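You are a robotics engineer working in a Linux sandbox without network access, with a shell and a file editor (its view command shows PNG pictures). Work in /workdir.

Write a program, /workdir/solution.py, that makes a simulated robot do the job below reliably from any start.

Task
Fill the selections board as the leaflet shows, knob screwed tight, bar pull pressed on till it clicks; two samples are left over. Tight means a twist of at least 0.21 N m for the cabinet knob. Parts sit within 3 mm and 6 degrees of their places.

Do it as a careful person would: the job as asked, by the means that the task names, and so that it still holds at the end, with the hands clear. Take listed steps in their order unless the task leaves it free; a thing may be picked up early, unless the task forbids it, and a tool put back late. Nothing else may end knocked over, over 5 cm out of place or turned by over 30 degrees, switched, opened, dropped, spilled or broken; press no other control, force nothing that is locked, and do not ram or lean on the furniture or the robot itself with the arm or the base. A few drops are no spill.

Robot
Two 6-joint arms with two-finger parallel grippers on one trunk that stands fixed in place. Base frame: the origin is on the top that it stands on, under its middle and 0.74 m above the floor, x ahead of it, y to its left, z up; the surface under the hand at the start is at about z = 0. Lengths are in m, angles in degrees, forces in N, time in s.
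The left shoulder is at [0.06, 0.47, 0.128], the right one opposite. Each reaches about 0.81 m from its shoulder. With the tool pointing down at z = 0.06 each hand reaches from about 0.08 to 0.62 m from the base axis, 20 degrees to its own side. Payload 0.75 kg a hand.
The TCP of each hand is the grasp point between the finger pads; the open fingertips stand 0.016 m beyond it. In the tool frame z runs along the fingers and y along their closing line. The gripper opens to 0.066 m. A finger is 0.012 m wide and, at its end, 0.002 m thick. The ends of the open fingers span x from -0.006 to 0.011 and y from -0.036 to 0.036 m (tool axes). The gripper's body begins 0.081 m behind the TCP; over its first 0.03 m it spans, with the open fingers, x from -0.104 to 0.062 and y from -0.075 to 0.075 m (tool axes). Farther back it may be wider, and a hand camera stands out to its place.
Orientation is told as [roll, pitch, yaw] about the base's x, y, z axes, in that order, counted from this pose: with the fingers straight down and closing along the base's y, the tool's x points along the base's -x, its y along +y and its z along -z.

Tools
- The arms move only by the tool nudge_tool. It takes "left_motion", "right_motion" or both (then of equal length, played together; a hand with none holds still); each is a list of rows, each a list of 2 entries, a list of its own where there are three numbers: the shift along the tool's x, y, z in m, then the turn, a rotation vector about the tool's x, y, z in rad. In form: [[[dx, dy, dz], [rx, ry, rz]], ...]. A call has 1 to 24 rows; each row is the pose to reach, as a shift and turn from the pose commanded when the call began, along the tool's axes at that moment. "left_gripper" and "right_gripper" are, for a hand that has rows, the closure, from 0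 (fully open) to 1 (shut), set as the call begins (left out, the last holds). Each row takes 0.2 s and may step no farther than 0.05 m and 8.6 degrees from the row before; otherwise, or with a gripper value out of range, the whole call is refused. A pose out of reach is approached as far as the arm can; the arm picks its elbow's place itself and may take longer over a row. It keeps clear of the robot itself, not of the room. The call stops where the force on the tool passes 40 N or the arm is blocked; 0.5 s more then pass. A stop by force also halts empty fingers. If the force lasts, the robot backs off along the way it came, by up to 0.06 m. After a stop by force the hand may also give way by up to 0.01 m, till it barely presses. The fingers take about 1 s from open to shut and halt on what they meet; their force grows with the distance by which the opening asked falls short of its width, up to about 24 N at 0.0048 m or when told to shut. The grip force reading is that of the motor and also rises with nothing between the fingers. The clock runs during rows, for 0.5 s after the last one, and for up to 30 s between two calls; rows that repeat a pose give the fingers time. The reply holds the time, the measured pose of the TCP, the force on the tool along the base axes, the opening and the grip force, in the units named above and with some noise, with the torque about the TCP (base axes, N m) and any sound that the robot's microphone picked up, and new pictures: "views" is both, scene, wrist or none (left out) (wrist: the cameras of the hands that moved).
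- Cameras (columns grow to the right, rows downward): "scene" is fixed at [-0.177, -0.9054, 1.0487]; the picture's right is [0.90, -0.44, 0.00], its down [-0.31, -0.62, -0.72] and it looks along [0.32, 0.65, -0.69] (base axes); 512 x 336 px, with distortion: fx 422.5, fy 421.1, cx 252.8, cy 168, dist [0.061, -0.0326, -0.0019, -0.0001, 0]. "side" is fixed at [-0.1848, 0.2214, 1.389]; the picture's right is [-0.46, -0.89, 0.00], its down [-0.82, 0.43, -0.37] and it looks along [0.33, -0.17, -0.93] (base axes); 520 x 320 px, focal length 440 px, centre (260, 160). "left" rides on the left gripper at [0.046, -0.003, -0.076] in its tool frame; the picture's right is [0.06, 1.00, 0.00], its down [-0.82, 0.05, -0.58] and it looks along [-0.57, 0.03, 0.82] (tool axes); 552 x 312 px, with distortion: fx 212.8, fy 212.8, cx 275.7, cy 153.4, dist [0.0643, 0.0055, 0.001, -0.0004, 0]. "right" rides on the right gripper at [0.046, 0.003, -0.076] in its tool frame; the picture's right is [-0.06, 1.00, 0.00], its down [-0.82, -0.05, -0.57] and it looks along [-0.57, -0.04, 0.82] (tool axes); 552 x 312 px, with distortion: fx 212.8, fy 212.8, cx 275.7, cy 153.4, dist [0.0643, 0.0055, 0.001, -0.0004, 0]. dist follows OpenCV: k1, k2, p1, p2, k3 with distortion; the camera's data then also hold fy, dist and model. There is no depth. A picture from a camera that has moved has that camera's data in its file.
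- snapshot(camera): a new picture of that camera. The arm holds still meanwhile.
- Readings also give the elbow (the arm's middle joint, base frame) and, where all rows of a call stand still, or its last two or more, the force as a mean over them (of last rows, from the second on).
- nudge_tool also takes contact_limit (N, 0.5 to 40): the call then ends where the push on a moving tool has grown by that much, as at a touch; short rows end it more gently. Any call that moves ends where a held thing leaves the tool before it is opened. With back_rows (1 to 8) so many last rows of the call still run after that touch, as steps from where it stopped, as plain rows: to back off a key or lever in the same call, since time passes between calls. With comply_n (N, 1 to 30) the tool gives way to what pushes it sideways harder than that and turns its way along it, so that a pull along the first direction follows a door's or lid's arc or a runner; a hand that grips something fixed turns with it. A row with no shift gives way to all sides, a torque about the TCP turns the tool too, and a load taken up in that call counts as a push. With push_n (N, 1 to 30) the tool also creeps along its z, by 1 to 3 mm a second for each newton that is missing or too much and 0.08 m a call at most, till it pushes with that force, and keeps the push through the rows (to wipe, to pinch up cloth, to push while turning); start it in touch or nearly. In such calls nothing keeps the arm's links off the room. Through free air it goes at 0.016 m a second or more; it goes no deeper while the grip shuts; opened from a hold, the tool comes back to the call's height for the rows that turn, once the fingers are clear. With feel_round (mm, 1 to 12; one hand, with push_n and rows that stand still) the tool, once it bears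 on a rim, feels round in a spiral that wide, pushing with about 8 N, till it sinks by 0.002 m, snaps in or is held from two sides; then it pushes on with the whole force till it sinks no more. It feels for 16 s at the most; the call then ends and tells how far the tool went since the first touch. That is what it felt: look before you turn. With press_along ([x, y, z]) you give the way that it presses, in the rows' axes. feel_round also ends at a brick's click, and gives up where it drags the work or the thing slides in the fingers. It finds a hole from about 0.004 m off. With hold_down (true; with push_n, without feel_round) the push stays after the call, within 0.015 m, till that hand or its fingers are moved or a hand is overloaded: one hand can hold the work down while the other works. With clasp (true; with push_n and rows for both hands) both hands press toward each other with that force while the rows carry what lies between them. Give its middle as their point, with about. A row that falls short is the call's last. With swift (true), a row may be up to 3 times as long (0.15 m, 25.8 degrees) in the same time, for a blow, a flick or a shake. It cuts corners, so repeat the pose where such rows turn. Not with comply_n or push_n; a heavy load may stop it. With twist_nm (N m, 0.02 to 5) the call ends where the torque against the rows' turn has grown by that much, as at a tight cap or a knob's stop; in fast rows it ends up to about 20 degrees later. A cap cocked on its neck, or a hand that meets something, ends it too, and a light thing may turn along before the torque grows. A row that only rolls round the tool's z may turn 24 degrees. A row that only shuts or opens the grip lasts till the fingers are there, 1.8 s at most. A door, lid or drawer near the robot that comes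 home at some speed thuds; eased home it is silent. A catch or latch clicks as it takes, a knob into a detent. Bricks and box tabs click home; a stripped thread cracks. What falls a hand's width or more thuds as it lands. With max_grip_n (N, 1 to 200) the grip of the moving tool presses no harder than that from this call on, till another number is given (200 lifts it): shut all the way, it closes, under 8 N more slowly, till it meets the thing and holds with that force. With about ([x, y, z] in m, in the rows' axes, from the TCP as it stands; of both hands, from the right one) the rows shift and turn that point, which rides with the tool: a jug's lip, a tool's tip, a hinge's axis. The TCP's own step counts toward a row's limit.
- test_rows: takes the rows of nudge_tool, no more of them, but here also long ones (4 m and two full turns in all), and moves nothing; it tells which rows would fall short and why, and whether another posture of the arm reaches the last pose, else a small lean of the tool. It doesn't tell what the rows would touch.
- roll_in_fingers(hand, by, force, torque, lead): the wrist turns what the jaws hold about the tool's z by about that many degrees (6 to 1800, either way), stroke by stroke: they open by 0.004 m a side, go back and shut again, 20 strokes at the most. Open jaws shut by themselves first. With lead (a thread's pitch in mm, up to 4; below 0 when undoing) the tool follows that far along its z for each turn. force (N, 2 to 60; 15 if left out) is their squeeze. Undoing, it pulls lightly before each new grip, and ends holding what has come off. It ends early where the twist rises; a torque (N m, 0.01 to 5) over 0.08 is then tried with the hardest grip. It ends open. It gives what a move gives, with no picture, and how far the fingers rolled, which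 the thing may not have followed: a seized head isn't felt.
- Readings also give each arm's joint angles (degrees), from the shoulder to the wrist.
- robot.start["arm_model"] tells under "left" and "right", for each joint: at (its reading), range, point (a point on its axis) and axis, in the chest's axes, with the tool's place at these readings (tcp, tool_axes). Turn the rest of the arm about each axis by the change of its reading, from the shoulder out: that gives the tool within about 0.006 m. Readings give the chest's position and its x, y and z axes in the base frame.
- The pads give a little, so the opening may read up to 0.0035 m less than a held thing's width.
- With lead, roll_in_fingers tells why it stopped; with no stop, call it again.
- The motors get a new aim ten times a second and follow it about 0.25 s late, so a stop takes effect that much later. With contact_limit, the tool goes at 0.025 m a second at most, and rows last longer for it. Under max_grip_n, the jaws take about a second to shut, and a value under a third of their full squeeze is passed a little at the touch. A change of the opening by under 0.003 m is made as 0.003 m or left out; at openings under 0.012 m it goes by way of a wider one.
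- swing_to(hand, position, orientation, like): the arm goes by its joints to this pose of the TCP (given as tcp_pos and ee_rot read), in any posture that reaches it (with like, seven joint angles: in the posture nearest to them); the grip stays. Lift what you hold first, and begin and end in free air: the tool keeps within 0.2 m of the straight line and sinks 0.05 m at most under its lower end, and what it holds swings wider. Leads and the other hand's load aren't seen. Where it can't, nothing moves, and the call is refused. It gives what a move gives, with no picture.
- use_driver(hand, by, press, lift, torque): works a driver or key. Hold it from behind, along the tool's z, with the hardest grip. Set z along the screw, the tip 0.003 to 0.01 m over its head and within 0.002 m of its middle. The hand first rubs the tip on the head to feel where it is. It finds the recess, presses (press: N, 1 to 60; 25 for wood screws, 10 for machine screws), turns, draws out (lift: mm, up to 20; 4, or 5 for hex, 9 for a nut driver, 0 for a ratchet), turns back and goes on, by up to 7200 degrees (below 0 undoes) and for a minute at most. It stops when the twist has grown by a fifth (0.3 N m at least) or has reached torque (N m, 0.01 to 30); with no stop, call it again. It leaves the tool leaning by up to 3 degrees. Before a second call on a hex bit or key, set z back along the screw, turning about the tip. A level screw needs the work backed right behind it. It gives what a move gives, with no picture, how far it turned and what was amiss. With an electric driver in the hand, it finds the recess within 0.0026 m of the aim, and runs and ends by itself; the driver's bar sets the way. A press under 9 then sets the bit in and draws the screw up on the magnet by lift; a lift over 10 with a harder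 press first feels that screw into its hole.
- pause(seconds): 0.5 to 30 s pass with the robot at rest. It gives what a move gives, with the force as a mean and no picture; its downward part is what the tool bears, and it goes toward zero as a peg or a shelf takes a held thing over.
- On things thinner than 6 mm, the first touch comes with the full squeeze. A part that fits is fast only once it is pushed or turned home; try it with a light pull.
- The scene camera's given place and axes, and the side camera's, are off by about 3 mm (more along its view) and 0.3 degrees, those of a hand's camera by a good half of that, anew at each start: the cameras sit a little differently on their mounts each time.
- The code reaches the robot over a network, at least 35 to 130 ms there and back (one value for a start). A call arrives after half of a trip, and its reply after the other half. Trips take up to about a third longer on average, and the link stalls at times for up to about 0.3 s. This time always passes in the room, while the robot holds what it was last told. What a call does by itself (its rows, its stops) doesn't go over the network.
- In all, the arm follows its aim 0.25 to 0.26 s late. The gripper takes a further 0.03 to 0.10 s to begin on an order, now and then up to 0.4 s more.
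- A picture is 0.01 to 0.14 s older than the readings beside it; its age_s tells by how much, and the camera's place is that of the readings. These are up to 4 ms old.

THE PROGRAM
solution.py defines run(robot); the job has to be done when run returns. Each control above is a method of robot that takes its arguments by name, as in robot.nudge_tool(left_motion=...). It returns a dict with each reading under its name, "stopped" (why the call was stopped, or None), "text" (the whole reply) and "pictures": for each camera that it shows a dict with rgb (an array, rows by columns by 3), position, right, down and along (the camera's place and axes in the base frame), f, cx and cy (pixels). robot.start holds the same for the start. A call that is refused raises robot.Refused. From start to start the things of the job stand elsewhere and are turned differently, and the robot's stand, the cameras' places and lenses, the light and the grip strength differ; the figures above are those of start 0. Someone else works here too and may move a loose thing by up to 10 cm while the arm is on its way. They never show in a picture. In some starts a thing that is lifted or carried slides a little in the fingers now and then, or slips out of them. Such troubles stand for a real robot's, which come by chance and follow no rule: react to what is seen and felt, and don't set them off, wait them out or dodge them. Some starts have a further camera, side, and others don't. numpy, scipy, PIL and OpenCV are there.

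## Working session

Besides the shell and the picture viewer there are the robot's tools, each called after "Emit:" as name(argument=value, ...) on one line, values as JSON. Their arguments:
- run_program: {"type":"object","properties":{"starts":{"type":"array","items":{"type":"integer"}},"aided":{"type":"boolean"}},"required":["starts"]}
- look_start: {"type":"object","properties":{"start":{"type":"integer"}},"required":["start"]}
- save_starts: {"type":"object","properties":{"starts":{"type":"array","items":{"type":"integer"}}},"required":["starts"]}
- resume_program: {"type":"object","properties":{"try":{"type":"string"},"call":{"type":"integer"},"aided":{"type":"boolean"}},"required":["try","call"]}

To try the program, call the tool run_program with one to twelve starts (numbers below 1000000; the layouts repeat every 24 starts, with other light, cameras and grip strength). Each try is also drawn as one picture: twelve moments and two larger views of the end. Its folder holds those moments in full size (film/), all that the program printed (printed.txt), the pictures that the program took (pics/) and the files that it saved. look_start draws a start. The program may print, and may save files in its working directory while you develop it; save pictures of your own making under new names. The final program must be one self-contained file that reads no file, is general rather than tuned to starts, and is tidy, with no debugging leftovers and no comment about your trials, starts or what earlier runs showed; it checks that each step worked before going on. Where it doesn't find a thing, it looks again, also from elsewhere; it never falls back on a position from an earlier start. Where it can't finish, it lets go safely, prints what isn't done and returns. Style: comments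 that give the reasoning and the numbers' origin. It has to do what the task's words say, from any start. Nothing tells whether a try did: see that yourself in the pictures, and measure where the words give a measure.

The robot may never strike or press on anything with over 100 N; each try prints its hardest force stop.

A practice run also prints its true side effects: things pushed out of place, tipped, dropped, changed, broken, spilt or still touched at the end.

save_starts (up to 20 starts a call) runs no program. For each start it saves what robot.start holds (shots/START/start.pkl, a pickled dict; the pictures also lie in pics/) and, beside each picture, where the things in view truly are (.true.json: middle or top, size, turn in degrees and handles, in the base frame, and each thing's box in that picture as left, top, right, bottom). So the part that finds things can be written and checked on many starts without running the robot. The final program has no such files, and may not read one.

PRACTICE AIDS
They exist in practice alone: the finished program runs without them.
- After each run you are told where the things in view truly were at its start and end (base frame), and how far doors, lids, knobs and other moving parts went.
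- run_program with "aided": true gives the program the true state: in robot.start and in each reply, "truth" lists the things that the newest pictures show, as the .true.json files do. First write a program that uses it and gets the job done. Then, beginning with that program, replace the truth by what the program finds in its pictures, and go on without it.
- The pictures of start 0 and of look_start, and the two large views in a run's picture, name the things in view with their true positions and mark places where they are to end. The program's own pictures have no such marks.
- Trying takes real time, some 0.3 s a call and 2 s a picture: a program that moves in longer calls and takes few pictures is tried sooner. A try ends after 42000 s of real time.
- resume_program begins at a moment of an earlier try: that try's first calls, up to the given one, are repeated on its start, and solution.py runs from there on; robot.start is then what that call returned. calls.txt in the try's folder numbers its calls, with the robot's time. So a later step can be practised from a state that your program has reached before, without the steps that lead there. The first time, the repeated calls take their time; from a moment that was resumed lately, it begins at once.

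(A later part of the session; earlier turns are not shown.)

```bash
cd /workdir && cat src/40_parts.py src/45_search.py
```

```text
# --------------------------------------------------------------------------------------
# The parts: their colours and shapes, and fitting them to pictures
# --------------------------------------------------------------------------------------
# Mean and spread of log brightness, warmth and greenness, each against the table's own.
# Taken that way they hold for every camera and light. Shade makes the first spread wide.
COLOURS = {
    "table": ((-0.15, 0.01, 0.0), (0.3, 0.04, 0.012)),
    "board": ((-0.4, -0.25, -0.05), (0.3, 0.04, 0.015)),
    "other": ((-0.5, 0.0, 0.0), (1.0, 0.5, 0.15)),
    "oak": ((-0.33, 0.41, 0.03), (0.22, 0.08, 0.02)),
    "walnut": ((-0.95, 0.31, -0.05), (0.22, 0.08, 0.02)),
    "marble": ((0.0, -0.14, -0.04), (0.22, 0.04, 0.012)),
    "granite": ((-1.35, -0.1, -0.06), (0.35, 0.09, 0.025)),
    "ash": ((-0.5, -0.12, -0.04), (0.18, 0.04, 0.012)),
    "teal": ((-0.58, -0.72, 0.21), (0.25, 0.15, 0.05)),
    "orange": ((-0.47, 0.68, -0.08), (0.25, 0.13, 0.025)),
    "green": ((-0.5, -0.08, 0.18), (0.25, 0.05, 0.025)),
    "blue": ((-0.85, -0.72, -0.1), (0.3, 0.1, 0.025)),
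    "yellow": ((-0.35, 0.74, 0.25), (0.22, 0.09, 0.025)),
    "pink": ((-0.33, 0.17, -0.19), (0.22, 0.07, 0.025)),
    "brass": ((-0.6, 0.7, 0.16), (0.4, 0.12, 0.025)),
}


def table_colour(views):
    """The logs of the table's colour, from the pictures' steep looks at the board's surroundings."""
    grid = np.mgrid[-0.16:0.16:0.01, -0.35:0.35:0.01, 0:1].reshape(3, -1).T
    grid = grid[(abs(grid[:, :2]) > np.array(BOARD_SIZE) / 2 + 15 * MM).any(axis=1)]
    values = []
    for view in views:
        uv = view.project(grid)
        steep = view.clear(uv) & (unit(view.pose[:3, 3] - grid)[:, 2] > 0.6)
        values.append(sample(view.logs(), uv[None])[0][steep])
    return np.median(np.concatenate(values), axis=0)


def read_colours(view, table):
    """Give a view the chance of each colour at each pixel, and channels for finding edges."""
    logs = cv2.GaussianBlur(view.logs(), (0, 0), 0.7) - np.float32(table)
    fits = {}
    for name, (mean, spread) in COLOURS.items():
        distance = (((logs - np.float32(mean)) / np.float32(spread)) ** 2).sum(axis=-1)
        fits[name] = (1 + distance / 5) ** -4 / np.float32(np.prod(spread))
    total = sum(fits.values())
    # Glare pales the glossy parts, brass can look like oak, and yellow in shade like brass.
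    passes_for = {"teal": {"other": 0.7}, "orange": {"other": 0.5}, "yellow": {"brass": 0.5},
                  "brass": {"oak": 0.7, "other": 0.4}}
    view.chances = {name: (fit + sum(share * fits[kin] for kin, share in passes_for.get(name, {}).items()))
                    / total for name, fit in fits.items()}
    r, g, b = np.moveaxis(view.rgb.astype(np.float32) / np.float32(np.exp(table[0])), -1, 0)
    view.opponents = np.dstack([(r + g + b) / 3, 1.5 * (r - b), 2 * g - r - b])


class Body:
    """A union of convex pieces, each given by rings of corners, anticlockwise, from below."""

    def __init__(self, *pieces, spacing=2.5 * MM):
        self.pieces = [grid.reshape(-1, 3) for grid in pieces]
        self.corners = np.concatenate(self.pieces)
        self.low, self.high = self.corners.min(axis=0), self.corners.max(axis=0)
        self.middle = (self.low + self.high) / 2
        self.radius = np.linalg.norm(self.corners - self.middle, axis=1).max()
        rows, self.planes = [], []
        for grid, corners in zip(pieces, self.pieces):
            ahead = np.roll(grid, -1, axis=1)
            walls = unit(np.cross(ahead[1:] - grid[1:], grid[1:] - grid[:-1]))
            cap = np.broadcast_to(UP, walls[:1].shape)
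            faces = np.concatenate([-cap, walls, cap])
            level = (grid, ahead, faces[:-1], faces[1:])
            rising = (grid[:-1], grid[1:], np.roll(walls, 1, axis=1), walls)
            for group in (level, rising):
                for a, b, one, other in zip(*(x.reshape(-1, 3) for x in group)):
                    count = max(1, int(np.linalg.norm(b - a) / spacing))
                    rows += [(a + (k + 0.5) / count * (b - a), unit(b - a), one, other)
                             for k in range(count)]
            normals = np.vstack([-UP, walls.reshape(-1, 3), UP])
            self.planes.append((normals, (corners @ normals.T).max(axis=0)))
        # Points along all edges, each with the edge's direction and the two faces that meet there.
        self.points, self.tangents, self.one, self.other = np.array(rows).transpose(1, 0, 2)

    def distances(self, points):
        """How far each point is from the body, a little less off its corners; below zero inside."""
        return np.min([(points @ normals.T - offsets).max(axis=-1) for normals, offsets in self.planes], axis=0)

    def pierced(self, points, eye, beyond, margin=-0.2 * MM):
        """Whether the sight lines to points meet a piece before them, or (beyond) anywhere."""
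        hit = np.zeros(len(points), bool)
        for normals, offsets in self.planes:
            gap, rate = offsets + margin - normals @ eye, (points - eye) @ normals.T + 1e-12
            enter = np.where(rate < 0, gap / rate, 0).max(axis=1)
            leave = np.where(rate > 0, gap / rate, np.inf if beyond else 1).min(axis=1)
            hit |= enter < leave
        return hit

    def edges(self, eye):
        """The outline (label 1) and the sharp creases (label 0) as seen from eye."""
        sight = eye - self.points
        one, other = (sight * self.one).sum(axis=1) > 0, (sight * self.other).sum(axis=1) > 0
        outline = (one != other) & ~self.pierced(self.points, eye, True)
        crease = (one & other & ((self.one * self.other).sum(axis=1) < 0.9)
                  & ~self.pierced(self.points, eye, False))
        across = unit(np.cross(self.tangents, sight))
        across *= np.sign((across * (self.one + self.other)).sum(axis=1, keepdims=True))
        return Edges(self.points, self.tangents, across, outline.astype(int))[outline | crease]

    def tops(self, eye, up, gap):
        """Points gap inside the rims of the upturned faces that are seen from eye."""
        face, beside = np.vstack([self.one, self.other]), np.vstack([self.other, self.one])
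        points = np.vstack([self.points, self.points])
        cosine = (face * beside).sum(axis=1, keepdims=True)
        keep = ((face @ up > 0.6) & ((unit(eye - points) * face).sum(axis=1) > 0.2)
                & (cosine[:, 0] < 0.9))
        points = (points - gap * unit(beside - cosine * face))[keep]
        return points[~self.pierced(points, eye, False)]


def stack(*rings):
    """A piece of a body from (polygon, height) pairs."""
    return np.array([np.c_[polygon, np.full(len(polygon), z)] for polygon, z in rings])


def prism(polygon, height, foot=0.0):
    return stack((polygon, foot), (polygon, height))


def disc(diameter):
    return regular(diameter, 32)


class Part:
    """A loose thing. Its frame is that of its seated attitude, the origin under its middle."""

    def __init__(self, name, colour, body, period, width, rests=(pose(),)):
        self.name, self.colour, self.body = name, colour, body
        self.period = period  # the turn about z after which it looks the same; 0 if round
        self.width = width  # between the fingers
        self.rests = rests  # the ways in which it can lie on a level top
        self.height = body.high[2]
        self.pose = None  # where it was last seen
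        self.seated = False

    def twins(self):
        """The turns that leave it the same, for a round part in steps of 15 degrees."""
        return flat_pose(0, 0, 0, np.arange(0, 2 * np.pi - 1e-6, self.period or 15 * DEG))


POST = 32 * MM  # from the pull's middle to each of its posts


def make_parts():
    slab = Body(prism(rectangle(110 * MM, 46 * MM), 19 * MM))
    square = Body(prism(rectangle(45 * MM, 45 * MM), 20 * MM))
    hexagon = Body(prism(regular(42 * MM, 6), 18 * MM))
    puck = Body(prism(disc(38 * MM), 18 * MM))
    plate = Body(prism(disc(34 * MM), 10 * MM))
    head = [(disc(across * MM), z * MM) for across, z in ((30, 15.5), (32, 17.5), (32, 25.3), (27, 29))]
    knob = Body(prism(disc(17.2 * MM), 16 * MM), stack(*head))
    pull = Body(prism(rectangle(100 * MM, 13 * MM), 33 * MM, 20 * MM),
                *(prism(rectangle(13 * MM, 13 * MM) + [x, 0], 21 * MM) for x in (-POST, POST)))
    on_its_side = pose([0, 16.5 * MM, 6.5 * MM], turn(0, 90 * DEG))
    parts = ([Part(name, name, slab, 180 * DEG, 46 * MM) for name in ("oak", "walnut", "ash")]
             + [Part(name, name, square, 90 * DEG, 45 * MM) for name in ("marble", "granite")]
             + [Part(name, name, hexagon, 60 * DEG, 42 * MM) for name in ("teal", "orange")]
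             + [Part(name, name, puck, 0, 38 * MM) for name in ("green", "blue", "yellow", "pink")]
             + [Part("backplate", "brass", plate, 0, 34 * MM), Part("knob", "brass", knob, 0, 32 * MM),
                Part("pull", "brass", pull, 180 * DEG, 13 * MM, (pose(), on_its_side))])
    return {part.name: part for part in parts}


def stepped(T, frame, steps):
    """T after steps that are told in, and turn about the origin of, frame."""
    return frame @ moved(pose(), steps) @ inverse(frame) @ T


def seen_edges(part, view, T):
    return part.body.edges(apply(inverse(T), view.pose[None, :3, 3])[0])


def colour_scores(part, views, T, poses):
    """For poses near T: is the part's colour just inside its top and not just outside its outline?

    The sides don't count: they lie in shade or mirror the table."""
    sums, counts, sizes = np.zeros((2, len(poses))), np.zeros((2, len(poses))), np.zeros((2, 1))
    for view in views:
        eye = apply(inverse(T), view.pose[None, :3, 3])[0]
        gap = 2.2 * np.linalg.norm(eye) / view.focal[0]  # 2.2 px clear an edge's blur
        edges = part.body.edges(eye)
        outside = (edges.points + gap * edges.outward)[edges.labels == 1]
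        for k, points in enumerate((part.body.tops(eye, T[2, :3], gap), outside)):
            if len(points):
                uv = view.pixels(apply(inverse(view.pose) @ poses, points))
                clear = view.clear(uv)
                sums[k] += (sample(view.chances[part.colour], uv) * clear).sum(axis=1)
                counts[k] += clear.sum(axis=1)
                sizes[k] += len(points)
    inner, outer = sums / np.maximum(counts, 1)
    return (inner - outer) * np.minimum(counts / (0.25 * sizes + 1), 1).prod(axis=0)


def match_colour(part, views, T, frame, spread, rounds=5):
    """The pose within about spread of T whose outline best rings the part's colour."""
    free = np.eye(6)[np.asarray(spread) > 0]
    step = evolve(lambda steps, _: colour_scores(part, views, T, stepped(T, frame, steps @ free)),
                  free @ spread, rounds, 100 * len(free), 40 * len(free))
    T = stepped(T, frame, step @ free)
    return T, colour_scores(part, views, T, T[None])[0]


def match_edges(part, views, T, frame, spread, sunk=-1.0):
    """T refined on the pictures' edges, and the share of its outline that lies on one.

    The part's edges up to the height sunk are taken to be hidden in a recess."""
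    spread = np.maximum(spread, 1e-7)
    step, share = np.zeros(6), 0.0
    for reach in (2.5, 2, 1.5):
        now, matches = stepped(T, frame, step), []
        for view in views:
            edges = seen_edges(part, view, now)
            uv, normal = view.normals(inverse(view.pose) @ now, edges)
            seen = view.clear(uv) & (edges.points[:, 2] > sunk)
            if seen.any():
                steps, rise = profiles(view.opponents, uv[seen], normal[seen], reach)
                offset, height = nearest_peak(steps, np.linalg.norm(rise, axis=-1), reach)
                matches.append((view, edges[seen], uv[seen] + offset[:, None] * normal[seen],
                                normal[seen], np.clip(height / 0.1, 0, 1) * (height > 0.035)))
        if not matches:
            return T, 0.0
        trust = np.concatenate([match[4] for match in matches])
        outline = np.concatenate([match[1].labels for match in matches]) == 1

        def misses(steps):
            poses = stepped(T, frame, step + steps)
            return np.hstack([((view.pixels(apply(inverse(view.pose) @ poses, edges.points)) - found)
                               * normal).sum(axis=-1) for view, edges, found, normal, _ in matches])

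        for _ in range(3):
            miss, jacobian = slopes(misses, 6)
            weight = trust / (1 + (miss / (0.35 * reach)) ** 2)
            step = step - np.linalg.solve(jacobian.T @ (jacobian * weight[:, None]) + np.diag(spread**-2),
                                          jacobian.T @ (weight * miss) + step / spread**2)
        share = ((abs(miss) < 0.9) & (trust > 0) & outline).sum() / max(outline.sum(), 25)
    return stepped(T, frame, step), share


# --------------------------------------------------------------------------------------
# Finding things in a set of pictures
# --------------------------------------------------------------------------------------
# The leaflet is an A3 sheet that leans back by 27 degrees on a prop. Its frame has the origin
# under the middle of the sheet's lower edge; the body is the whole tent.
LEAFLET_WIDTH, LEAFLET_SLOPE = 0.42, np.array([0.132, 0.0, 0.265])
LEAFLET = Body(stack((rectangle(0.193, LEAFLET_WIDTH) + [0.0965, 0], 0),
                     (rectangle(2 * MM, LEAFLET_WIDTH) + LEAFLET_SLOPE[:2], LEAFLET_SLOPE[2])),
               spacing=10 * MM)

CELL = 3 * MM
PLAN = np.stack(np.meshgrid(np.arange(-0.42, 0.44, CELL), np.arange(-0.68, 0.68, CELL),
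                            indexing="ij"), axis=-1)


def locate_leaflet(views):
    """The leaflet's pose, from where white paper meets the table, and how well that shows."""
    slope, across = unit(LEAFLET_SLOPE), np.linspace(-0.2, 0.2, 30)
    rising = np.linspace(0.01, 0.2, 14)
    border = np.vstack([np.c_[0 * across, across, 0 * across]]
                       + [rising[:, None] * slope + [0, side * LEAFLET_WIDTH / 2, 0] for side in (-1, 1)])
    inward = np.repeat([slope, [0, 1, 0], [0, -1, 0]], [30, 14, 14], axis=0)
    guess = flat_pose(0.19, 0, 0, 0)  # only the middle of the search, which spans the whole table
    papers = [view.chances["marble"] + view.chances["ash"] for view in views]

    def score(steps, number):
        poses = moved(guess, steps @ np.eye(6)[[0, 1, 5]])
        depth = max(3 * MM, 20 * MM * 0.6**number)
        sums, counts = np.zeros((2, len(steps), len(border)))
        for view, paper in zip(views, papers):
            inner, outer = (view.project(apply(poses, border + k * depth * inward)) for k in (1, -1))
            clear = view.clear(inner) & view.clear(outer)
            sums += (sample(paper, inner) - sample(paper, outer)) * clear
            counts += clear
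        return (sums / (counts + 0.5)).mean(axis=1)

    step = evolve(score, np.array([0.06, 0.1, 12 * DEG]), 8, 2500, 400)
    return moved(guess, step @ np.eye(6)[[0, 1, 5]]), score(step[None], 8)[0]


def hide(view, body, T):
    """Mask the pixels that a body covers."""
    local = apply(inverse(view.pose) @ T, body.points)
    uv = view.pixels(local[local[:, 2] > 0.2 * np.linalg.norm(local, axis=1)])
    if len(uv):
        cv2.fillConvexPoly(view.hidden, cv2.convexHull(np.round(uv).astype(np.int32)), 1)


def worth(view, points):
    """How well a view shows these places: near and from above is best."""
    sight = view.pose[:3, 3] - points
    distance = np.linalg.norm(sight, axis=-1)
    return view.clear(view.project(points)) * np.clip(sight[..., 2] / distance, 0, 1) ** 3 / distance


def plan_maps(views, colours, heights):
    """The chance of each colour over the table's plan, at these heights, as all views see it."""
    points = np.dstack([PLAN, np.broadcast_to(heights, PLAN.shape[:2])])
    sums, total = dict.fromkeys(colours, 0.0), 0.3
    for view in views:
        uv, weight = view.project(points), worth(view, points)
        total = total + weight
        for colour in colours:
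            sums[colour] = sums[colour] + weight * sample(view.chances[colour], uv)
    return {colour: np.float32(sums[colour] / total) for colour in colours}


def plan_matches(part, rest, chance, count):
    """The places and yaws at which the part's plan best rings a patch of this chance."""
    period = part.period if rest[2, 2] > 0.5 else 2 * np.pi
    half = int(part.body.radius / CELL) + 6
    yaws, responses = np.arange(0, max(period, 1e-3) - 1e-6, 12 * DEG), []
    for yaw in yaws:
        inside = np.zeros((2 * half + 1, 2 * half + 1), np.uint8)
        for corners in part.body.pieces:
            cells = apply(flat_pose(0, 0, 0, yaw) @ rest, corners)[:, 1::-1] / CELL + half
            cv2.fillConvexPoly(inside, cv2.convexHull(np.round(cells * 16).astype(np.int32)), 1, shift=4)
        ring = cv2.dilate(inside, cv2.getStructuringElement(cv2.MORPH_ELLIPSE, (9, 9))) - inside
        responses.append(cv2.filter2D(chance, -1, np.float32(inside / inside.sum() - ring / ring.sum())))
    response, which, matches = np.max(responses, axis=0), np.argmax(responses, axis=0), []
    while len(matches) < count and response.max() > 0.15:
        cell = np.unravel_index(response.argmax(), response.shape)
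        matches.append((PLAN[cell], yaws[which[cell]]))
        response[np.linalg.norm(PLAN - PLAN[cell], axis=-1) < 35 * MM] = 0
    return matches


def hole_shows(part, views, T):
    """From 0 to 1, how clearly the middle of a part's top is darker than its surroundings."""
    rings = [np.c_[regular(across, 12), np.full(12, part.height)] for across in (3 * MM, 17 * MM)]
    contrasts = []
    for view in views:
        uv = view.project(apply(T, np.array(rings)))
        if view.clear(uv).all():
            inner, outer = sample(view.opponents, uv)[..., 0]
            contrasts.append(1 - inner.min() / (np.percentile(outer, 25) + 0.02))
    return np.clip((np.mean(contrasts) - 0.1) / 0.2, 0, 1) if contrasts else 0.5


def fit_resting(part, views, T, reach, tilt=0.0):
    """The pose within about reach of T of a part at rest, and a score from 0 to 2."""
    frame = pose(apply(T, part.body.middle[None])[0])
    yaw = 0.0 if part.period == 0 and T[2, 2] > 0.5 else 6 * DEG
    T, _ = match_colour(part, views, T, frame, np.array([reach, reach, 0.03 * tilt, tilt, tilt, yaw]))
    frame = pose(apply(T, part.body.middle[None])[0])
    T, share = match_edges(part, views, T, frame, np.array([4 * MM, 4 * MM, 3 * MM, tilt, tilt, yaw]))
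    score = share + colour_scores(part, views, T, T[None])[0]
    if part.name in ("backplate", "knob", "yellow"):  # alike from above, but for the plate's hole
        score -= 0.6 * abs(hole_shows(part, views, T) - (part.name == "backplate"))
    return T, score


def best_views(views, at, count=4):
    """The views that show the surroundings of a place best."""
    ring = at + np.c_[regular(50 * MM, 8), np.zeros(8)]
    worths = np.array([worth(view, ring).mean() for view in views])
    return [views[k] for k in np.argsort(-worths)[:count] if worths[k] > 0.25 * worths.max()]
```

```bash
cd /workdir && cat src/30_board.py dev/debug.py dev/show.py dev/layouts.py tmp/p.py
```

```text
# --------------------------------------------------------------------------------------
# The board. Its frame has the origin on the table under its middle, x toward the leaflet
# and y to the left. The figures were measured by triangulation from hand-camera pictures.
# --------------------------------------------------------------------------------------
BOARD_SIZE = (219 * MM, 348.6 * MM)
BOARD_TOP, RECESS_FLOOR = 18 * MM, 12 * MM
DOOR_MIDDLE, DOOR_SIZE, DOOR_TOP = np.array([40, -103]) * MM, (113.7 * MM, 115.6 * MM), 30 * MM
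STUD, STUD_FOOT, STUD_TOP = np.array([40, -95]) * MM, 24.5 * MM, 45 * MM
PINS, PIN_TOP = np.array([40, -146]) * MM, 39.5 * MM  # midway between the two pins
LABELS = np.array([[-28, 100], [-28, 0], [-28, -103], [-99.1, 100], [-99.1, -72]]) * MM
LABEL_SHAPE = rectangle(11.4 * MM, 56.3 * MM)

# Which sample goes into which recess, in the order of the leaflet's steps 2 to 5.
RECESSES = {
    "oak": ((40, 135), rectangle(111 * MM, 46.9 * MM)),
    "walnut": ((40, 68), rectangle(111 * MM, 46.9 * MM)),
    "marble": ((72, 0), rectangle(45.9 * MM, 45.9 * MM)),
    "granite": ((8, 0), rectangle(45.9 * MM, 45.9 * MM)),
    "teal": ((-68, 135), regular(42.8 * MM, 6)),
    "orange": ((-68, 68), regular(42.8 * MM, 6)),
    "green": ((-68, -12), regular(38.7 * MM, 28)),
    "blue": ((-68, -72), regular(38.7 * MM, 28)),
    "yellow": ((-68, -132), regular(38.7 * MM, 28)),
}
RECESS_RIMS = {name: np.array(at) * MM + shape for name, (at, shape) in RECESSES.items()}
DOOR_RIM = DOOR_MIDDLE + rectangle(*DOOR_SIZE)
DOOR_PANEL = STUD + rectangle(49.8 * MM, 39.8 * MM)

# Every edge faces its brighter side. The label tells recesses (their number), outlines
# that show only against what lies behind them (-2) and the rest (-1).
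BOARD_EDGES = Edges.joined(
    [rim(shape, BOARD_TOP, 4 * MM, 1, number) for number, shape in enumerate(RECESS_RIMS.values())]
    + [rim(at + LABEL_SHAPE, BOARD_TOP, 4 * MM, -1, -1) for at in LABELS]
    + [rim(DOOR_PANEL, DOOR_TOP, 4 * MM, 1, -1), rim(DOOR_RIM, DOOR_TOP, 5 * MM, -1, -2),
       rim(rectangle(*BOARD_SIZE), BOARD_TOP, 7 * MM, 1, -2)])


def board_edges(eye, blockers):
    """The edges that can be seen from eye, past these (body, pose) pairs; all in the board's frame."""
    edges = BOARD_EDGES
    points, sight = edges.points, eye - edges.points
    low = points[:, 2] < DOOR_TOP - MM
    facing = (sight * edges.outward).sum(axis=1) * np.where(low, 1, -1) > 0
    crossing = points + sight * ((DOOR_TOP - points[:, 2]) / sight[:, 2])[:, None]
    hidden = low & (abs(crossing[:, :2] - DOOR_MIDDLE) < np.add(DOOR_SIZE, 3 * MM) / 2).all(1)
    for body, T in blockers:
        local = apply(inverse(T), np.vstack([eye, points]))
        hidden |= body.pierced(local[1:], local[0], False, 2 * MM)
    return edges[~(hidden | facing & (edges.labels == -2))]


def fit_board(view, camera, spread, pivot, blockers=()):
    """The camera's pose in the board's frame that lays the board's edges on the picture.

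    The search begins at camera, which may be off by spread (shift, and turn about pivot).
    Returns the pose, its information matrix and the share of the edge points found."""
    edges = board_edges(camera[:3, 3], blockers)
    bright = view.logs()[..., 0].copy()
    uv, normal = view.normals(inverse(camera), edges)
    seen = view.clear(uv)
    if seen.sum() < 25:
        return camera, None, 0.0
    every = 1 + seen.sum() // 200
    points, normal = edges.points[seen][::every], normal[seen][::every]
    doubt = view.focal[0] * max(spread[3:].max(), spread[0] / np.linalg.norm(camera[:3, 3] - pivot))
    blurs = [blur for blur in (5, 5, 4, 3, 3, 2, 2, 1.5, 1.5, 1, 1) if blur < 1.5 + doubt / 2]
    gradients = {}
    for blur in set(blurs):
        smooth = cv2.GaussianBlur(bright, (0, 0), blur)
        free = cv2.dilate(view.hidden, np.ones((int(2 * blur) + 1,) * 2, np.uint8)) == 0
        gradients[blur] = np.dstack([cv2.Sobel(smooth, cv2.CV_32F, 1 - k, k, scale=blur / 8) * free
                                     for k in (0, 1)])

    def score(steps, number):
        uv = view.pixels(apply(inverse(moved(camera, steps, pivot)), points))
        rise = (sample(gradients[blurs[number]], uv) * normal).sum(axis=-1)
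        return np.tanh(rise / 0.05).mean(axis=1)

    def misses(cameras):
        return ((view.pixels(apply(inverse(cameras), points)) - found) * normal).sum(axis=-1)

    step = evolve(score, spread, len(blurs), *((6000, 1200) if spread[3] > DEG else (1000, 300)))
    for reach in (3, 2, 2, 2):
        uv, normal = view.normals(inverse(moved(camera, step, pivot)), edges)
        seen = view.clear(uv)
        if seen.sum() < 25:
            return camera, None, 0.0
        points, uv, normal = edges.points[seen], uv[seen], normal[seen]
        offset, height = nearest_peak(*profiles(bright, uv, normal, reach), reach)
        found = uv + offset[:, None] * normal
        trust = np.clip(height / 0.12, 0, 1) * (height > 0.03)
        for _ in range(3):
            miss, jacobian = slopes(lambda steps: misses(moved(camera, step + steps, pivot)), 6)
            weight = trust / (1 + (miss / (0.2 * reach)) ** 2)
            step = step - np.linalg.solve(jacobian.T @ (jacobian * weight[:, None]) + np.diag(spread**-2),
                                          jacobian.T @ (weight * miss) + step / spread**2)
    camera = moved(camera, step, pivot)
    miss, jacobian = slopes(lambda steps: misses(moved(camera, steps)), 6)
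    # Neighbouring edge points err together, hence 0.5 px where a single one gives 0.2 px.
    information = jacobian.T @ (jacobian * weight[:, None]) / 0.5**2 + 100 * np.eye(6)
    return camera, information, np.mean((abs(miss) < 0.7) & (trust > 0.2))


def board_template(pixel):
    """Brightness and warmth of the board from above, against those of the table."""
    half = int(0.23 / pixel)
    image = np.zeros((2 * half + 1, 2 * half + 1, 2), np.float32)

    def paint(polygon, value):
        cv2.fillPoly(image, [np.round((polygon[:, ::-1] / pixel + half) * 16).astype(np.int32)],
                     value, shift=4)

    paint(rectangle(*BOARD_SIZE), (-0.35, -0.4))
    for shape in RECESS_RIMS.values():
        paint(shape, (-0.55, -0.4))
    for shape in [DOOR_RIM] + [at + LABEL_SHAPE for at in LABELS]:
        paint(shape, (0.1, -0.15))
    return image


def locate_board(view):
    """A first guess of the board's pose: correlate its plan with the picture laid flat."""
    pixel = 4 * MM
    xs, ys = np.arange(-0.1, 0.7, pixel), np.arange(-0.48, 0.48, pixel)
    uv = view.project(np.stack(np.broadcast_arrays(xs[:, None], ys, BOARD_TOP), axis=-1))
    seen = view.clear(uv).astype(np.float32)[..., None]

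    def band(image, weight):
        def mean(blur):
            total = cv2.GaussianBlur(weight, (0, 0), blur)[..., None] + 1e-3
            return cv2.GaussianBlur(image * weight, (0, 0), blur) / total
        return np.clip((mean(1.2) - mean(7)) * np.float32([1, 2]), -0.3, 0.3) * weight

    flat = band(sample(view.logs(), uv)[..., :2], seen)
    plan = board_template(pixel)
    plan = band(plan, np.ones_like(plan[..., :1]))
    half, best = len(plan) // 2, (-np.inf, None)
    for yaw in range(-40, 41, 4):
        spin = cv2.getRotationMatrix2D((half, half), yaw, 1)
        match = cv2.matchTemplate(flat, cv2.warpAffine(plan, spin, plan.shape[:2]), cv2.TM_CCORR)
        row, column = np.unravel_index(match.argmax(), match.shape)
        if match.max() > best[0]:
            best = match.max(), flat_pose(xs[row + half], ys[column + half], 0, yaw * DEG)
    return best[1]




import pickle
np.set_printoptions(precision=2,suppress=True,linewidth=240)
DATA=[];TRUTH={};RB=[None];LOG=open('log.txt','w');B0=[]
def short(n): return {'knob backplate':'backplate','cabinet knob':'knob','bar pull':'pull','selections board':'board','selections leaflet':'leaflet'}.get(n,n.split()[0])
class Rb:
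    def __init__(s,robot): s.r=robot;s.start=robot.start;s.Refused=robot.Refused;s.take(robot.start);s.n=0;s.t=0;s.f=open('moves.txt','w')
    def take(s,r):
        for t in r.get('truth') or []: TRUTH[short(t['name'])]=t
        if 'board' in TRUTH and not B0: B0.append(np.array(TRUTH['board']['centre'])*[1,1,0])
        return r
    def __getattr__(s,n):
        def call(**k):
            r=s.take(getattr(s.r,n)(**k));s.n+=1;s.t=r.get('time_s',s.t)
            side='left' if 'left_motion' in k or k.get('hand')=='left' else 'right'
            extra=[l[:250] for l in r['text'].split('\n') if 'joints allow' not in l and 'every row' not in l and not l.startswith(('left_','right_','chest','time','stops so far','picture')) and l]
            if n=='test_rows':
                if extra: print(s.n,n,extra,file=s.f,flush=True)
            elif n!='snapshot':
                print(s.n,r['time_s'],n[:5],side[0],len(k.get(side+'_motion',[])),{a:(round(b,3) if isinstance(b,float) else b) for a,b in k.items() if 'motion' not in a},r[side+'_tcp_pos'],r[side+'_ft_force'],r[side+'_width'],extra,file=s.f,flush=True)
                if extra: log('!!',n,extra)
            return r
        return call
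def log(*a,fit=None):
    print(RB[0].n,*a,file=LOG,flush=True)
    if fit: DATA[-1].setdefault('fits',[]).append(fit)
def mmd(d):
    d=np.array(d,float);return np.r_[d[:3]*1000,d[3:]/DEG].round(1)
def lean_of(T): return round(np.degrees(np.arccos(np.clip(-T[2,2],-1,1)))*np.sign(-T[2,0]+1e-9))
def truth(name):
    t=TRUTH.get(name)
    return f"T{((np.array(t['centre'])-B0[0])*1000).round()} y{t['yaw']} t{t['tilt']}" if t and B0 else ''
def keep(h,view):
    DATA.append(dict(n=RB[0].n,side=h.side,read=view.read,pose=view.pose,tool=view.tool,focal=view.focal,centre=view.centre,dist=view.dist,joints=view.joints,width=h.width,mount=h.mount(),table=h.table,first_grip=h.first_grip,grip=h.grip,held=h.held and h.held.name,board=JOB[0].scene.board if JOB and JOB[0].scene else None,seated=[k for k,p in JOB[0].scene.parts.items() if p.seated] if JOB and JOB[0].scene else []))
def log_survey(S):
    log('survey',S.leaflet is not None and mmd(difference(S.leaflet,pose()))[[0,1,5]],*[f"{k}:{'MISSING' if p.pose is None else (p.pose[:3,3]*1000).round()}"+(f'{p.score:.1f}' if p.pose is not None else '') for k,p in S.parts.items() if not p.seated])
JOB=[];job_init=Job.__init__
def init(self,robot): JOB.append(self);job_init(self,robot)
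Job.__init__=init
run0=run
def run(robot):
    RB[0]=Rb(robot)
    try: run0(RB[0])
    finally: pickle.dump(DATA,open('data.pkl','wb'));print('calls',RB[0].n,'t',RB[0].t)
exec(open('/workdir/dev/load.py').read())
from PIL import Image
PARTS=make_parts()
def load(run):
    D=pickle.load(open(f'/workdir/runs/{run}/data.pkl','rb'))
    files=sorted(f for f in glob.glob(f'/workdir/runs/{run}/pics/*.png') if not f.split('/')[-1].startswith('000'))
    files.sort(key=lambda f:int(f.split('/')[-1].split('_')[0]))
    assert len(files)==len(D),(len(files),len(D))
    for d,f in zip(D,files): d['file']=f
    return {d['n']:d for d in D}
def view(d):
    d['rgb']=np.array(Image.open(d['file']).convert('RGB'));v=view_of(d);v.tool=d['tool']
    if d['table'] is not None: read_colours(v,d['table'])
    return v
def overlay(d,scale=2,board=False):
    v=view(d);im=cv2.resize(np.clip(v.rgb*1.3,0,255).astype(np.uint8),None,fx=scale,fy=scale,interpolation=cv2.INTER_CUBIC)
    for name,T in d.get('fits',[]):
        e=seen_edges(PARTS[name],v,T);uv=v.project(apply(T,e.points))
        for p,l,k in zip((uv+0.5)*scale-0.5,e.labels,v.clear(uv)):
            if k: cv2.circle(im,tuple(int(x) for x in np.round(p*16)),14,(255,0,0) if l else (0,255,0),-1,cv2.LINE_AA,4)
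    return im
if __name__=='__main__':
    D=load(sys.argv[1]);ns=[int(a) for a in sys.argv[2:]]
    ns=[min(D,key=lambda k:abs(k-n)) for n in ns]
    mont([overlay(D[n],2 if len(ns)<=4 else 1) for n in ns],'/workdir/tmp/a.png',2 if len(ns)<=4 else 3,labels=ns)
exec(open('/workdir/dev/load.py').read())
import json
def layout(n):
    T={}
    for f in glob.glob(f'/workdir/shots/{n}/pics/*.true.json'):
        for t in json.load(open(f))['things']: T[short(t['name'])]=t
    return T
def start_of(n): return pickle.load(open(f'/workdir/shots/{n}/start.pkl','rb'))
def scene_of(n):
    T=layout(n);B=np.array(T['board']['centre'])*[1,1,0]
    st=start_of(n);sh=[Chain(st,s).shoulder for s in('left','right')]
    S=Scene(pose(-B),sh)
    for k,p in S.parts.items():
        if k in T: p.pose=true_pose(p,T[k],B)
    c=np.array(T['leaflet']['centre'])-B
    S.leaflet=flat_pose(c[0],c[1],0,(T['leaflet']['yaw']+90)*DEG)@pose([-0.0965,0,0])
    S.inland=np.minimum(0.59-abs(PLAN[...,1]),np.minimum(0.41-PLAN[...,0],PLAN[...,0]+B[0]+0.05))
    return S,B,st,T
def plot(S,extra=(),scale=330):
    im=np.full((int(0.9*scale),int(1.4*scale),3),235,np.uint8)
    def px(P): return np.round(np.c_[(0.7-P[:,1])*scale,(0.45-P[:,0])*scale]).astype(np.int32)
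    cv2.polylines(im,[px(np.array([[0.41,0.59],[0.41,-0.59],[-0.5,-0.59],[-0.5,0.59]]))],True,(150,150,150))
    col=dict(oak=(220,160,80),walnut=(110,60,30),marble=(255,255,255),granite=(20,20,20),ash=(150,150,150),teal=(0,140,140),orange=(240,100,0),green=(60,160,60),blue=(30,60,200),yellow=(240,220,0),pink=(240,130,170),backplate=(190,150,0),knob=(255,0,0),pull=(190,150,0))
    for body,T in S.robot+S.board_bodies()[:2]+[(LEAFLET,S.leaflet)]:
        for c in body.pieces: cv2.polylines(im,[cv2.convexHull(px(apply(T,c)))],True,(80,80,80))
    for k,p in S.parts.items():
        if p.pose is not None:
            for c in p.body.pieces: cv2.fillConvexPoly(im,cv2.convexHull(px(apply(p.pose,c))),col[k])
    for body,T in extra:
        for c in body.pieces: cv2.polylines(im,[cv2.convexHull(px(apply(T,c)))],True,(255,0,255))
    return im
if __name__=='__main__':
    ims=[]
    for n in range(24):
        S,B,st,T=scene_of(n);ims.append(plot(S));print(n,B[:2],[k for k,p in S.parts.items() if p.pose is None],T['leaflet']['yaw'],np.round(np.array(T['leaflet']['centre'])-B,3)[:2],[np.round(Chain(st,s).shoulder,3) for s in('left','right')][0])
    mont(ims,'/workdir/tmp/a.png',4)
exec(open('/workdir/dev/layouts.py').read().split("if __name__")[0])
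class FakeRobot:
    class Refused(Exception): pass
    def __init__(s,st): s.start=st
    def test_rows(s,**k): return dict(text='every row is in reach')
ORDER=list(RECESSES)+['backplate','knob','pull']
def lean_of(T): return np.degrees(np.arccos(-T[2,2]))*np.sign(-T[2,0]+1e-9)
def goto(P,h,goal):
    path=P.route(h,goal)
    if path is None: print('   NO ROUTE');m=-1
    else: m=P.last_room[2:-2].min() if len(P.last_room)>4 else 0.04
    h.command=h.chain.forward(h.joints_for(goal));return m
import os;THR=float(os.environ.get("THR",3))
for n in [int(a) for a in sys.argv[1:]] or range(24):
    S,B,st,T=scene_of(n);rb=FakeRobot(st);H=[Hand(rb,s) for s in('left','right')]
    for h in H: h.base_guess=pose(-B);h.command=pose([0.34,np.sign(h.chain.shoulder[1])*0.42,0.25],TOOL_DOWN)
    P=Planner(S,H);out=[];t0=time.time()
    for name in ORDER:
        p=S.parts[name]
        for leg in range(4):
            try: a,b,final=P.next_move(p)
            except Trouble as e: out.append(f'\n  !!! {e}\n');break
            h=a.hand;h.width=a.opening;m1=goto(P,h,above(a.tool));h.held=p;h.grip=inverse(a.grasp.tool);m2=goto(P,h,above(b.tool));h.held=None
            if a.cost>THR or not final or min(m1,m2)<0.012: out.append(f"{name}:{h.side[0]} c{a.cost:.1f} l{lean_of(a.tool):.0f} o{(a.opening-p.width)*500:.0f}"+('' if final else f' ->{(b.pose[:2,3]*1000).round()}')+(f' room{m1*1000:.0f},{m2*1000:.0f}' if min(m1,m2)<0.012 else ''))
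            p.pose=b.pose
            if final: break
        p.seated=True
    print(n,round(time.time()-t0),'; '.join(out),flush=True)
```

```bash
cd /workdir && ls runs | tail -5 && cut -c1-210 runs/020_start0/log.txt | grep -v "  board\|  held" | head -190
```

```text
018_start15
019_start18
019_start21
020_start0
020_start2
18 calibrated left [0.6  0.36 0.31 0.5  0.42 0.33 0.42 0.73] [-305.6     9.9     2.95]
35 calibrated right [0.38 0.23 0.58 0.57 0.23 0.45 0.45 0.28] [-307.16   10.52    0.84]
95 survey [206.9  -2.9   2.4] oak:[162. 400.  -3.]1.8 walnut:[ 25. 222.  -2.]1.9 ash:[ 55. 310.   0.]1.5 marble:[-63. 347.   0.]1.8 granite:[-84. 259.  -1.]1.5 teal:[  -4. -300.   -3.]1.8 orange:[-112. -425.   
100 plan oak left 0.9 lean 0 0 open [64. 64.] True [11. 22. 99. -3. 58. 13. 50. 25. 90. -2. 64. 48.]
105 loose oak [-0.7 -0.6  0.8 -0.   0.  -0.3] 1.96
109 loose oak [ 0.2  0.2 -0.  -0.   0.  -0. ] 1.95
109 take oak left [-0.1  0.5 -0.1 -0.1  0.   0.3] 4
117  hover [ 2.2 -2.3  4.3 -0.6 -0.6  0.1]
119  hover [-0.6  0.6 -0.4  0.3 -0.3 -0.3]
121  hover [ 0.5  0.4 -0.5  0.1 -0.1  0.1]
123  hover [ 0.2  0.  -0.7  0.   0.1 -0.1]
125 pushed oak -3.9 [-0.8  1.8 14. ] 
128 seated oak [ 1.  -0.4  2.2  0.3  2.1 -0. ] 0.98 0.74 T[ 38. 135.  25.] y90.0 t3
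130 plan walnut left 1.7 lean 0 0 open [64. 64.] True [ 43.  15. 110.  -2.  54.  40.  55.  35.  73.  -2.  72.  53.]
135 loose walnut [-1.2  0.2  0.2  0.   0.   0. ] 1.87
138 loose walnut [ 0.2  0.   0.2  0.   0.  -0. ] 1.85
138 take walnut left [ 0.  -0.2 -0.6  0.1  0.1  0.1] 3
146  hover [ 2.  -0.9  4.6 -0.4 -0.5 -0.1]
148  hover [ 0.5 -1.4 -1.1  0.  -0.  -0.1]
150  hover [-0.4 -0.6 -0.1  0.1  0.1  0.2]
152  hover [ 0.4  0.7 -0.1 -0.   0.1 -0. ]
154 pushed walnut -6.7 [ 1.6 -3.1 10.9] 
157 seated walnut [ 1.3 -0.  -0.4 -0.2 -0.7 -0.1] 0.98 0.65 T[40. 68. 22.] y-90.0 t0
159 plan marble left 1.1 lean -10 -10 open [63. 63.] True [ 29.  -4. 137.   6.  54.  35.  54.  44.  58.   4.  70. 141.]
164 loose marble [-0.5 -0.1 -1.2  0.  -0.  -0.5] 1.84
167 loose marble [ 0.1 -0.1 -0.1 -0.   0.   0. ] 1.71
167 take marble left [0.1 0.6 0.5 0.  0.1 0.1] 3
175  hover [ 3.1 -1.   2.6 -0.8 -0.4  0.3]
177  hover [-0.6 -0.4 -1.2  0.3 -0.1  0.1]
179  hover [-0.3 -0.1 -0.1 -0.   0.1 -0.1]
181 pushed marble -2.6 [ 0.5  0.4 12.8] 
183  hover [-0.3 -2.2  0.1 -6.6  0.   0.1]
185  hover [-1.  -0.1  0.1 -0.1 -0.2  0.2]
187  hover [-0.3 -0.3  1.2 -0.  -0.1 -0.3]
189  hover [ 0.6  0.5 -0.7 -0.1  0.2 -0.1]
191 pushed marble -7.3 [ 1.7 -0.4  6.9] 
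194 seated marble [ 0.2  0.2 -1.3  0.2  0.3 -0.1] 0.92 0.71 T[72.  0. 22.] y180.0 t0
197 refused granite 0 0 2
199 plan granite left 1.4 lean 0 0 open [63. 63.] True [ 53.  -1. 132.  -2.  48.  45.  62.  44.  56.  -2.  79.  60.]
205 loose granite [-0.3  0.1 -0.9 -0.  -0.  -0.1] 1.75
208 loose granite [0.3 0.  0.2 0.  0.  0.1] 1.78
208 take granite left [-0.1 -0.6 -0.4 -0.   0.  -0.3] 3
216  hover [ 2.7 -1.7  3.1 -0.3 -0.6 -0.2]
218  hover [-1.3  0.1  0.8  0.   1.3 -0. ]
220  hover [-0.1  1.7 -5.   0.7 -1.1  0.7]
222  hover [-1.1  0.6 -0.1 -0.   1.7 -0.3]
224 pushed granite -7.5 [  5.6 -11.2   9.8] 
227 seated granite [-0.3  0.6 -2.1  0.2  3.4  0.1] 0.91 0.61 T[ 7.  1. 22.] y90.0 t0
233 refused teal 1 10 2
235 plan teal right 2.1 lean -20 -20 open [60. 60.] True [ 20.   9. 123.  19.  60.  44.  70.  45.  57.   8.  58. 157.]
240 loose teal [-1.9  1.   0.7  0.   0.  -0.2] 1.93
243 loose teal [ 0.2 -0.1  0.3  0.   0.   0. ] 1.94
243 take teal right [-0.4  1.1 -0.8  0.1  0.  -0.2] 3
252  hover [ 2.5  0.1  2.5 -0.1 -0.5 -0.1]
254  hover [-1.3 -0.5 -2.7 -0.   0.1  0.2]
256  hover [ 0.8  1.4  1.5 -0.1 -0.1 -0.3]
258  hover [ 0.4 -1.  -4.7 -0.1  0.1 -0. ]
260 pushed teal -6.4 [1.5 2.9 4.3] 
263 seated teal [-0.2  0.4 -3.4 -0.9 -0.3 -0.2] 0.93 0.82 T[-68. 136.  21.] y150.0 t0
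267 refused orange 1 8 2
269 plan orange right 1.4 lean -10 -10 open [60. 60.] True [ 16. -18. 152.  -2.  55.  -6.  66.  45.  55.  10.  78.  94.]
275 loose orange [-0.   0.7 -1.7 -0.  -0.   1.5] 1.79
278 loose orange [-0.1 -0.1  0.5 -0.  -0.  -0.9] 1.73
278 take orange right [-0.2 -0.1  0.1 -0.2  0.2  1. ] 3
287  hover [ 1.6  1.2  2.2  0.3 -0.7  0.4]
289  hover [ 1.7 -0.5  1.1 -0.  -0.  -0.5]
291  hover [-0.4 -1.1 -2.4 -0.3  0.2 -0. ]
293  hover [ 0.2  0.4  0.4 -0.8 -1.3  0. ]
295 pushed orange -5.8 [1.5 2.1 9. ] 
298 seated orange [-0.1  0.3 -1.8 -0.4  0.3 -0. ] 1.0 0.74 T[-68.  69.  21.] y-90.0 t0
300 plan green right 0.7 lean 0 0 open [56. 56.] True [ 11.  -6. 138.  -1.  46.  -4.  68.  30.  81.   0.  68. -82.]
306 loose green [-0.1  0.1 -2.  -0.  -0.   0. ] 1.93
308 loose green [ 0.2 -0.2 -0.1 -0.  -0.  -0. ] 1.91
308 take green right [-0.9 -0.3 -0.2 -0.1  0.3 -0.2] 2
317  hover [ 2.3  1.4  3.8  0.1 -0.6  0.1]
319  hover [ 1.4  0.1 -0.5  0.3 -0.3  0. ]
321  hover [-1.4 -0.9  0.2  0.1 -0.2  0. ]
323  hover [ 0.4 -0.9  0.2  0.2  0.2 -0.1]
325 pushed green -7.1 [-0.4  0.1  8.6] 
328 seated green [-0.1  0.3 -1.1  0.4  0.8  0. ] 1.0 0.99 T[-68. -12.  21.] y117.0 t0
332 refused blue 1 7 21
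334 plan blue right 0.8 lean 0 0 open [56. 56.] True [ 74.  14. 111.   0.  54.  59.  65.  21.  97.   0.  61. -70.]
340 loose blue [-0.2 -0.6 -0.8  0.  -0.   0. ] 1.93
342 loose blue [-0.   0.2  0.2  0.  -0.   0. ] 1.8
342 take blue right [-0.   0.2  0.4 -0.1 -0.  -0.1] 2
351  hover [ 1.9  1.1  3.1  0.7 -0.2  0.2]
353  hover [ 0.6  0.9  0.3 -0.1 -0.2 -0.2]
355  hover [ 0.6 -0.8  0.6 -1.2 -1.5  0.2]
357  hover [ 0.1  0.3 -0.2  1.2  1.3  0.1]
359 pushed blue -7.5 [1.4 1.3 8.4] 
362 seated blue [ 0.2  0.  -1.2  0.6 -0.1 -0. ] 0.9 0.99 T[-68. -72.  21.] y-172.0 t0
364 plan yellow right 0.9 lean 0 0 open [56. 56.] True [ 78. -16. 149.   0.  46.   3.  60.  12. 111.   0.  56. 105.]
369 loose yellow [ 0.8  0.1 -0.   0.  -0.   0. ] 1.79
372 loose yellow [-0.  -0.2  0.3  0.  -0.  -0. ] 1.59
372 take yellow right [ 0.3 -0.1  0.2  0.   0.1 -0.1] 3
381  hover [ 3.2  0.6  3.8  0.1 -0.9  0. ]
383  hover [-0.   0.3 -0.6 -0.2 -0.2  0.1]
385 pushed yellow -4.0 [-0.8 -4.1 17.9] 
388 seated yellow [-0.3 -0.3 -1.5 -0.1 -1.3 -0. ] 1.0 0.87 T[ -69. -132.   21.] y51.0 t0
390 plan backplate right 0.8 lean 0 0 open [52. 52.] True [ 20.  24.  97.   0.  58.  35.  51.  27.  85.   0.  67. -39.]
395 loose backplate [-0.1  0.4 -0.  -0.  -0.  -0. ] 1.31
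398 loose backplate [ 0.   0.  -0.1  0.  -0.  -0. ] 1.29
398 take backplate right [ 0.1  0.2 -0.1  0.1  0.1 -0.1] 3
407  hover [ 2.4  0.1  3.1 -0.3 -0.6  0.4]
409  hover [ 0.3  1.   0.2  0.3 -0.2 -0.3]
411  hover [-0.4  0.5  0.   0.  -0.3  0.1]
413  hover [-1.3 -0.1  0.5  0.2  0.3 -0.1]
415 pushed backplate -9.1 [1.2 1.7 4.7] 
419 seated backplate [-0.3 -0.6  0.2  0.9 -0.1 -0. ] 1.0 0.92 T[ 40. -96.  30.] y-151.0 t0
421 plan knob right 0.7 lean 0 0 open [50. 50.] True [ 53.   2. 127.   0.  49. -37.  51.  25.  85.   0.  69. -99.]
426 loose knob [-0.3 -0.1 -0.8 -0.   0.  -0. ] 1.64
429 loose knob [ 0.   0.3 -1.3 -0.   0.  -0. ] 1.36
431 loose knob [ 0.   0.1 -0.1 -0.   0.  -0. ] 1.23
431 take knob right [ 0.  -0.2  0.3  0.   0.1  0. ] 4
439  hover [ 2.4  0.6  3.9  0.2 -0.5  0. ]
441  hover [-0.  -0.2  0.1 -0.2 -0.  -0.1]
445 pushed knob -4.2 [4.2 4.9 9.4] 
448 seated knob [ 0.2  0.5  6.7  1.4 -0.2  0. ] 1.0 0.74 T[ 40. -95.  55.] y88.0 t0
452 TROUBLE the right arm finds no clear way T[ 40. -95.  55.] y88.0 t0
513 survey [206.5  -1.2   2.5] ash:[ 54. 310.   1.]1.5 pink:[ -83. -300.   -3.]1.8 pull:[  59. -407.    6.]1.8
525  stroke False 0.07795966304749684 0.0298 [-0.2  0.2 -0.7] T[ 40. -95.  54.] y-159.0 t0
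531  stroke False 0.10695353575828324 0.0293 [-0.3 -1.1 -2.4] T[ 40. -95.  53.] y-98.0 t0
537  stroke False -0.004013842129453322 0.0293 [-0.5 -1.1 -3.2] T[ 40. -95.  53.] y-37.0 t0
543  stroke False 0.03382258234571671 0.0293 [-0.4 -1.3 -4.2] T[ 40. -95.  52.] y26.0 t0
549  stroke False 0.01620387773020002 0.0293 [-0.8 -1.5 -4.8] T[ 40. -95.  51.] y86.0 t0
555  stroke False 0.03600078366512037 0.0293 [-1.5 -2.  -5.8] T[ 39. -95.  50.] y148.0 t0
561  stroke False 0.19237608460153427 0.0295 [-2.8  1.5 -5.8] T[ 37. -97.  50.] y-62.0 t0
566 !! nudge_tool ['stopped in row 3 (right hand): the torque grew by the amount asked; the commanded pose is now the measured one']
566  stroke True -0.18611520654720937 0.0295 [-1.4 -2.3 -6.5] T[ 37. -97.  50.] y-62.0 t0
573  twists [0.21 0.29 0.39]
580 seated knob [ 0.1 -0.   0.  -0.4 -0.8  0. ] 1.0 0.81 T[ 37. -97.  50.] y-62.0 t0
582 plan pull right 5.6 lean -36 54 open [31. 31.] False [  10.   30.   95.    6.   90.    8.  -19.   31.  104.   52.   75. -138.]
588 loose pull [-0.1 -0.2 -0.5 -0.  -0.  -0. ] 1.64
592 loose pull [-0.  -0.1 -0.1 -0.  -0.   0.3] 1.5
592 take pull right [-0.9  0.8 -0.1  0.3  0.1 -0.1] 4
601 put pull [ 0.  -0.   0.2  0.3  0.1 -0.3]
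605 plan pull right 0.9 lean 0 0 open [31. 31.] True [   6.   19.  100.   -1.   59.    6.   46.   19.   94.    0.   66. -134.]
611 loose pull [ 1.9 -1.1 -1.8  0.  -0.  -2.4] 1.71
613 loose pull [-0.   0.  -1.4  0.  -0.  -0. ] 1.7
615 loose pull [-0.5 -1.3 -0.6  0.  -0.   0.1] 0.32
615 TROUBLE the pull is not where it was T[ 183. -429.    7.] y88.0 t90
679 survey [206.6  -3.1   2.5] ash:[ 55. 310.   0.]1.4 pink:[ -83. -299.   -1.]1.8 pull:[ 185. -412.    3.]1.7
682 refused pull 0 28 0
685 refused pull 0 29 0
688 refused pull 0 18 0
691 refused pull 0 19 0
694 refused pull 0 20 0
697 refused pull 0 21 0
700 refused pull 0 22 0
702 plan pull right 16.1 lean -20 -20 open [31. 31.] False [   3.   13.  117.   -5.   28. -170.   10.   36.   78.   -7.   84.  -18.]
707 loose pull [-1.1  0.3  2.2  0.   0.   0.2] 1.76
709 loose pull [ 0.1 -0.   0.2  0.   0.  -0. ] 1.74
709 take pull right [ 0.1 -0.  -0.9  0.3 -0.  -0.1] 2
718 put pull [ 0.3 -0.3 -1.6 -0.   0.1  0.2]
722 plan pull right 5.5 lean -36 54 open [31. 31.] False [  22.   27.  100.  -45.   56.  -71.   -9.   31.  104.   58.   69. -134.]
727 loose pull [ 1.  -0.7 -1.3 -0.   0.   0.4] 1.82
730 loose pull [-0.9 -0.1  0.  -0.   0.   0.2] 1.79
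730 take pull right [-0.2  0.9 -0.5  0.2 -0.2 -0.3] 3
739 put pull [ 0.6 -0.   0.2  0.3  0.1 -0.2]
743 plan pull right 0.9 lean 0 0 open [31. 31.] True [  17.   14.  108.    0.   57.   17.   46.   19.   94.    0.   66. -134.]
749 loose pull [ 0.2 -0.3 -1.7  0.  -0.   1.5] 1.79
753 loose pull [ 0.3  0.1 -0.2  0.  -0.   0.2] 1.82
753 take pull right [-0.2  0.3 -0.1  0.   0.1 -0.3] 4
762  hover [-0.4 -1.8 -5.1 -0.6  0.3  0. ]
764  hover [-0.7  0.7  0.6  0.   0.1 -0.1]
766  hover [-0.7  0.   0.7  0.2  0.1  0.1]
768  hover [ 0.4 -0.9  0.  -0.1 -0.3 -0.1]
770 pushed pull -2.7 [ 0.7 -0.7 16.9] 
772  hover [-0.7  0.8  0.5  0.   0.7 -0.1]
774  hover [ 1.  -0.2 -0.9  0.1 -0.2  0. ]
776  hover [-0.1 -0.2 -0.  -0.1  0.1  0. ]
778 pushed pull -9.0 [1.1 1.9 4.4] 
781 seated pull [-0.8 -0.3 -1.2 -0.9  0.9 -0.5] 0.87 0.86 T[  37. -148.   48.] y-91.0 t0
791  press [-0.7  0.2  1.4 -0.  -0.1 -0. ] [2.1 1.4 5.3] 
792  press [-0.4  0.6  1.3  0.1 -0.2 -0. ] [ 4.   3.2 11.3] 
793  press [-0.3  1.5  1.4  0.4 -0.4 -0. ] [ 1.7  2.3 14.7] 
794  press [-0.2  1.5  1.4  0.6 -0.3 -0. ] [ 2.4  2.6 18. ] 
795  press [-0.3  1.9  1.4  0.8 -0.4 -0. ] [ 0.4  0.6 21.2] 
796 !! nudge_tool ['heard: snap']
796  press [-1.2  0.7  0.2  0.7 -0.2 -0.1] [-4.  -4.1 23.8] heard: snap
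799 seated pull [-0.   0.7 -1.7  0.9 -0.7 -0.4] 0.87 0.95 T[  36. -148.   47.] y-91.0 t0
```

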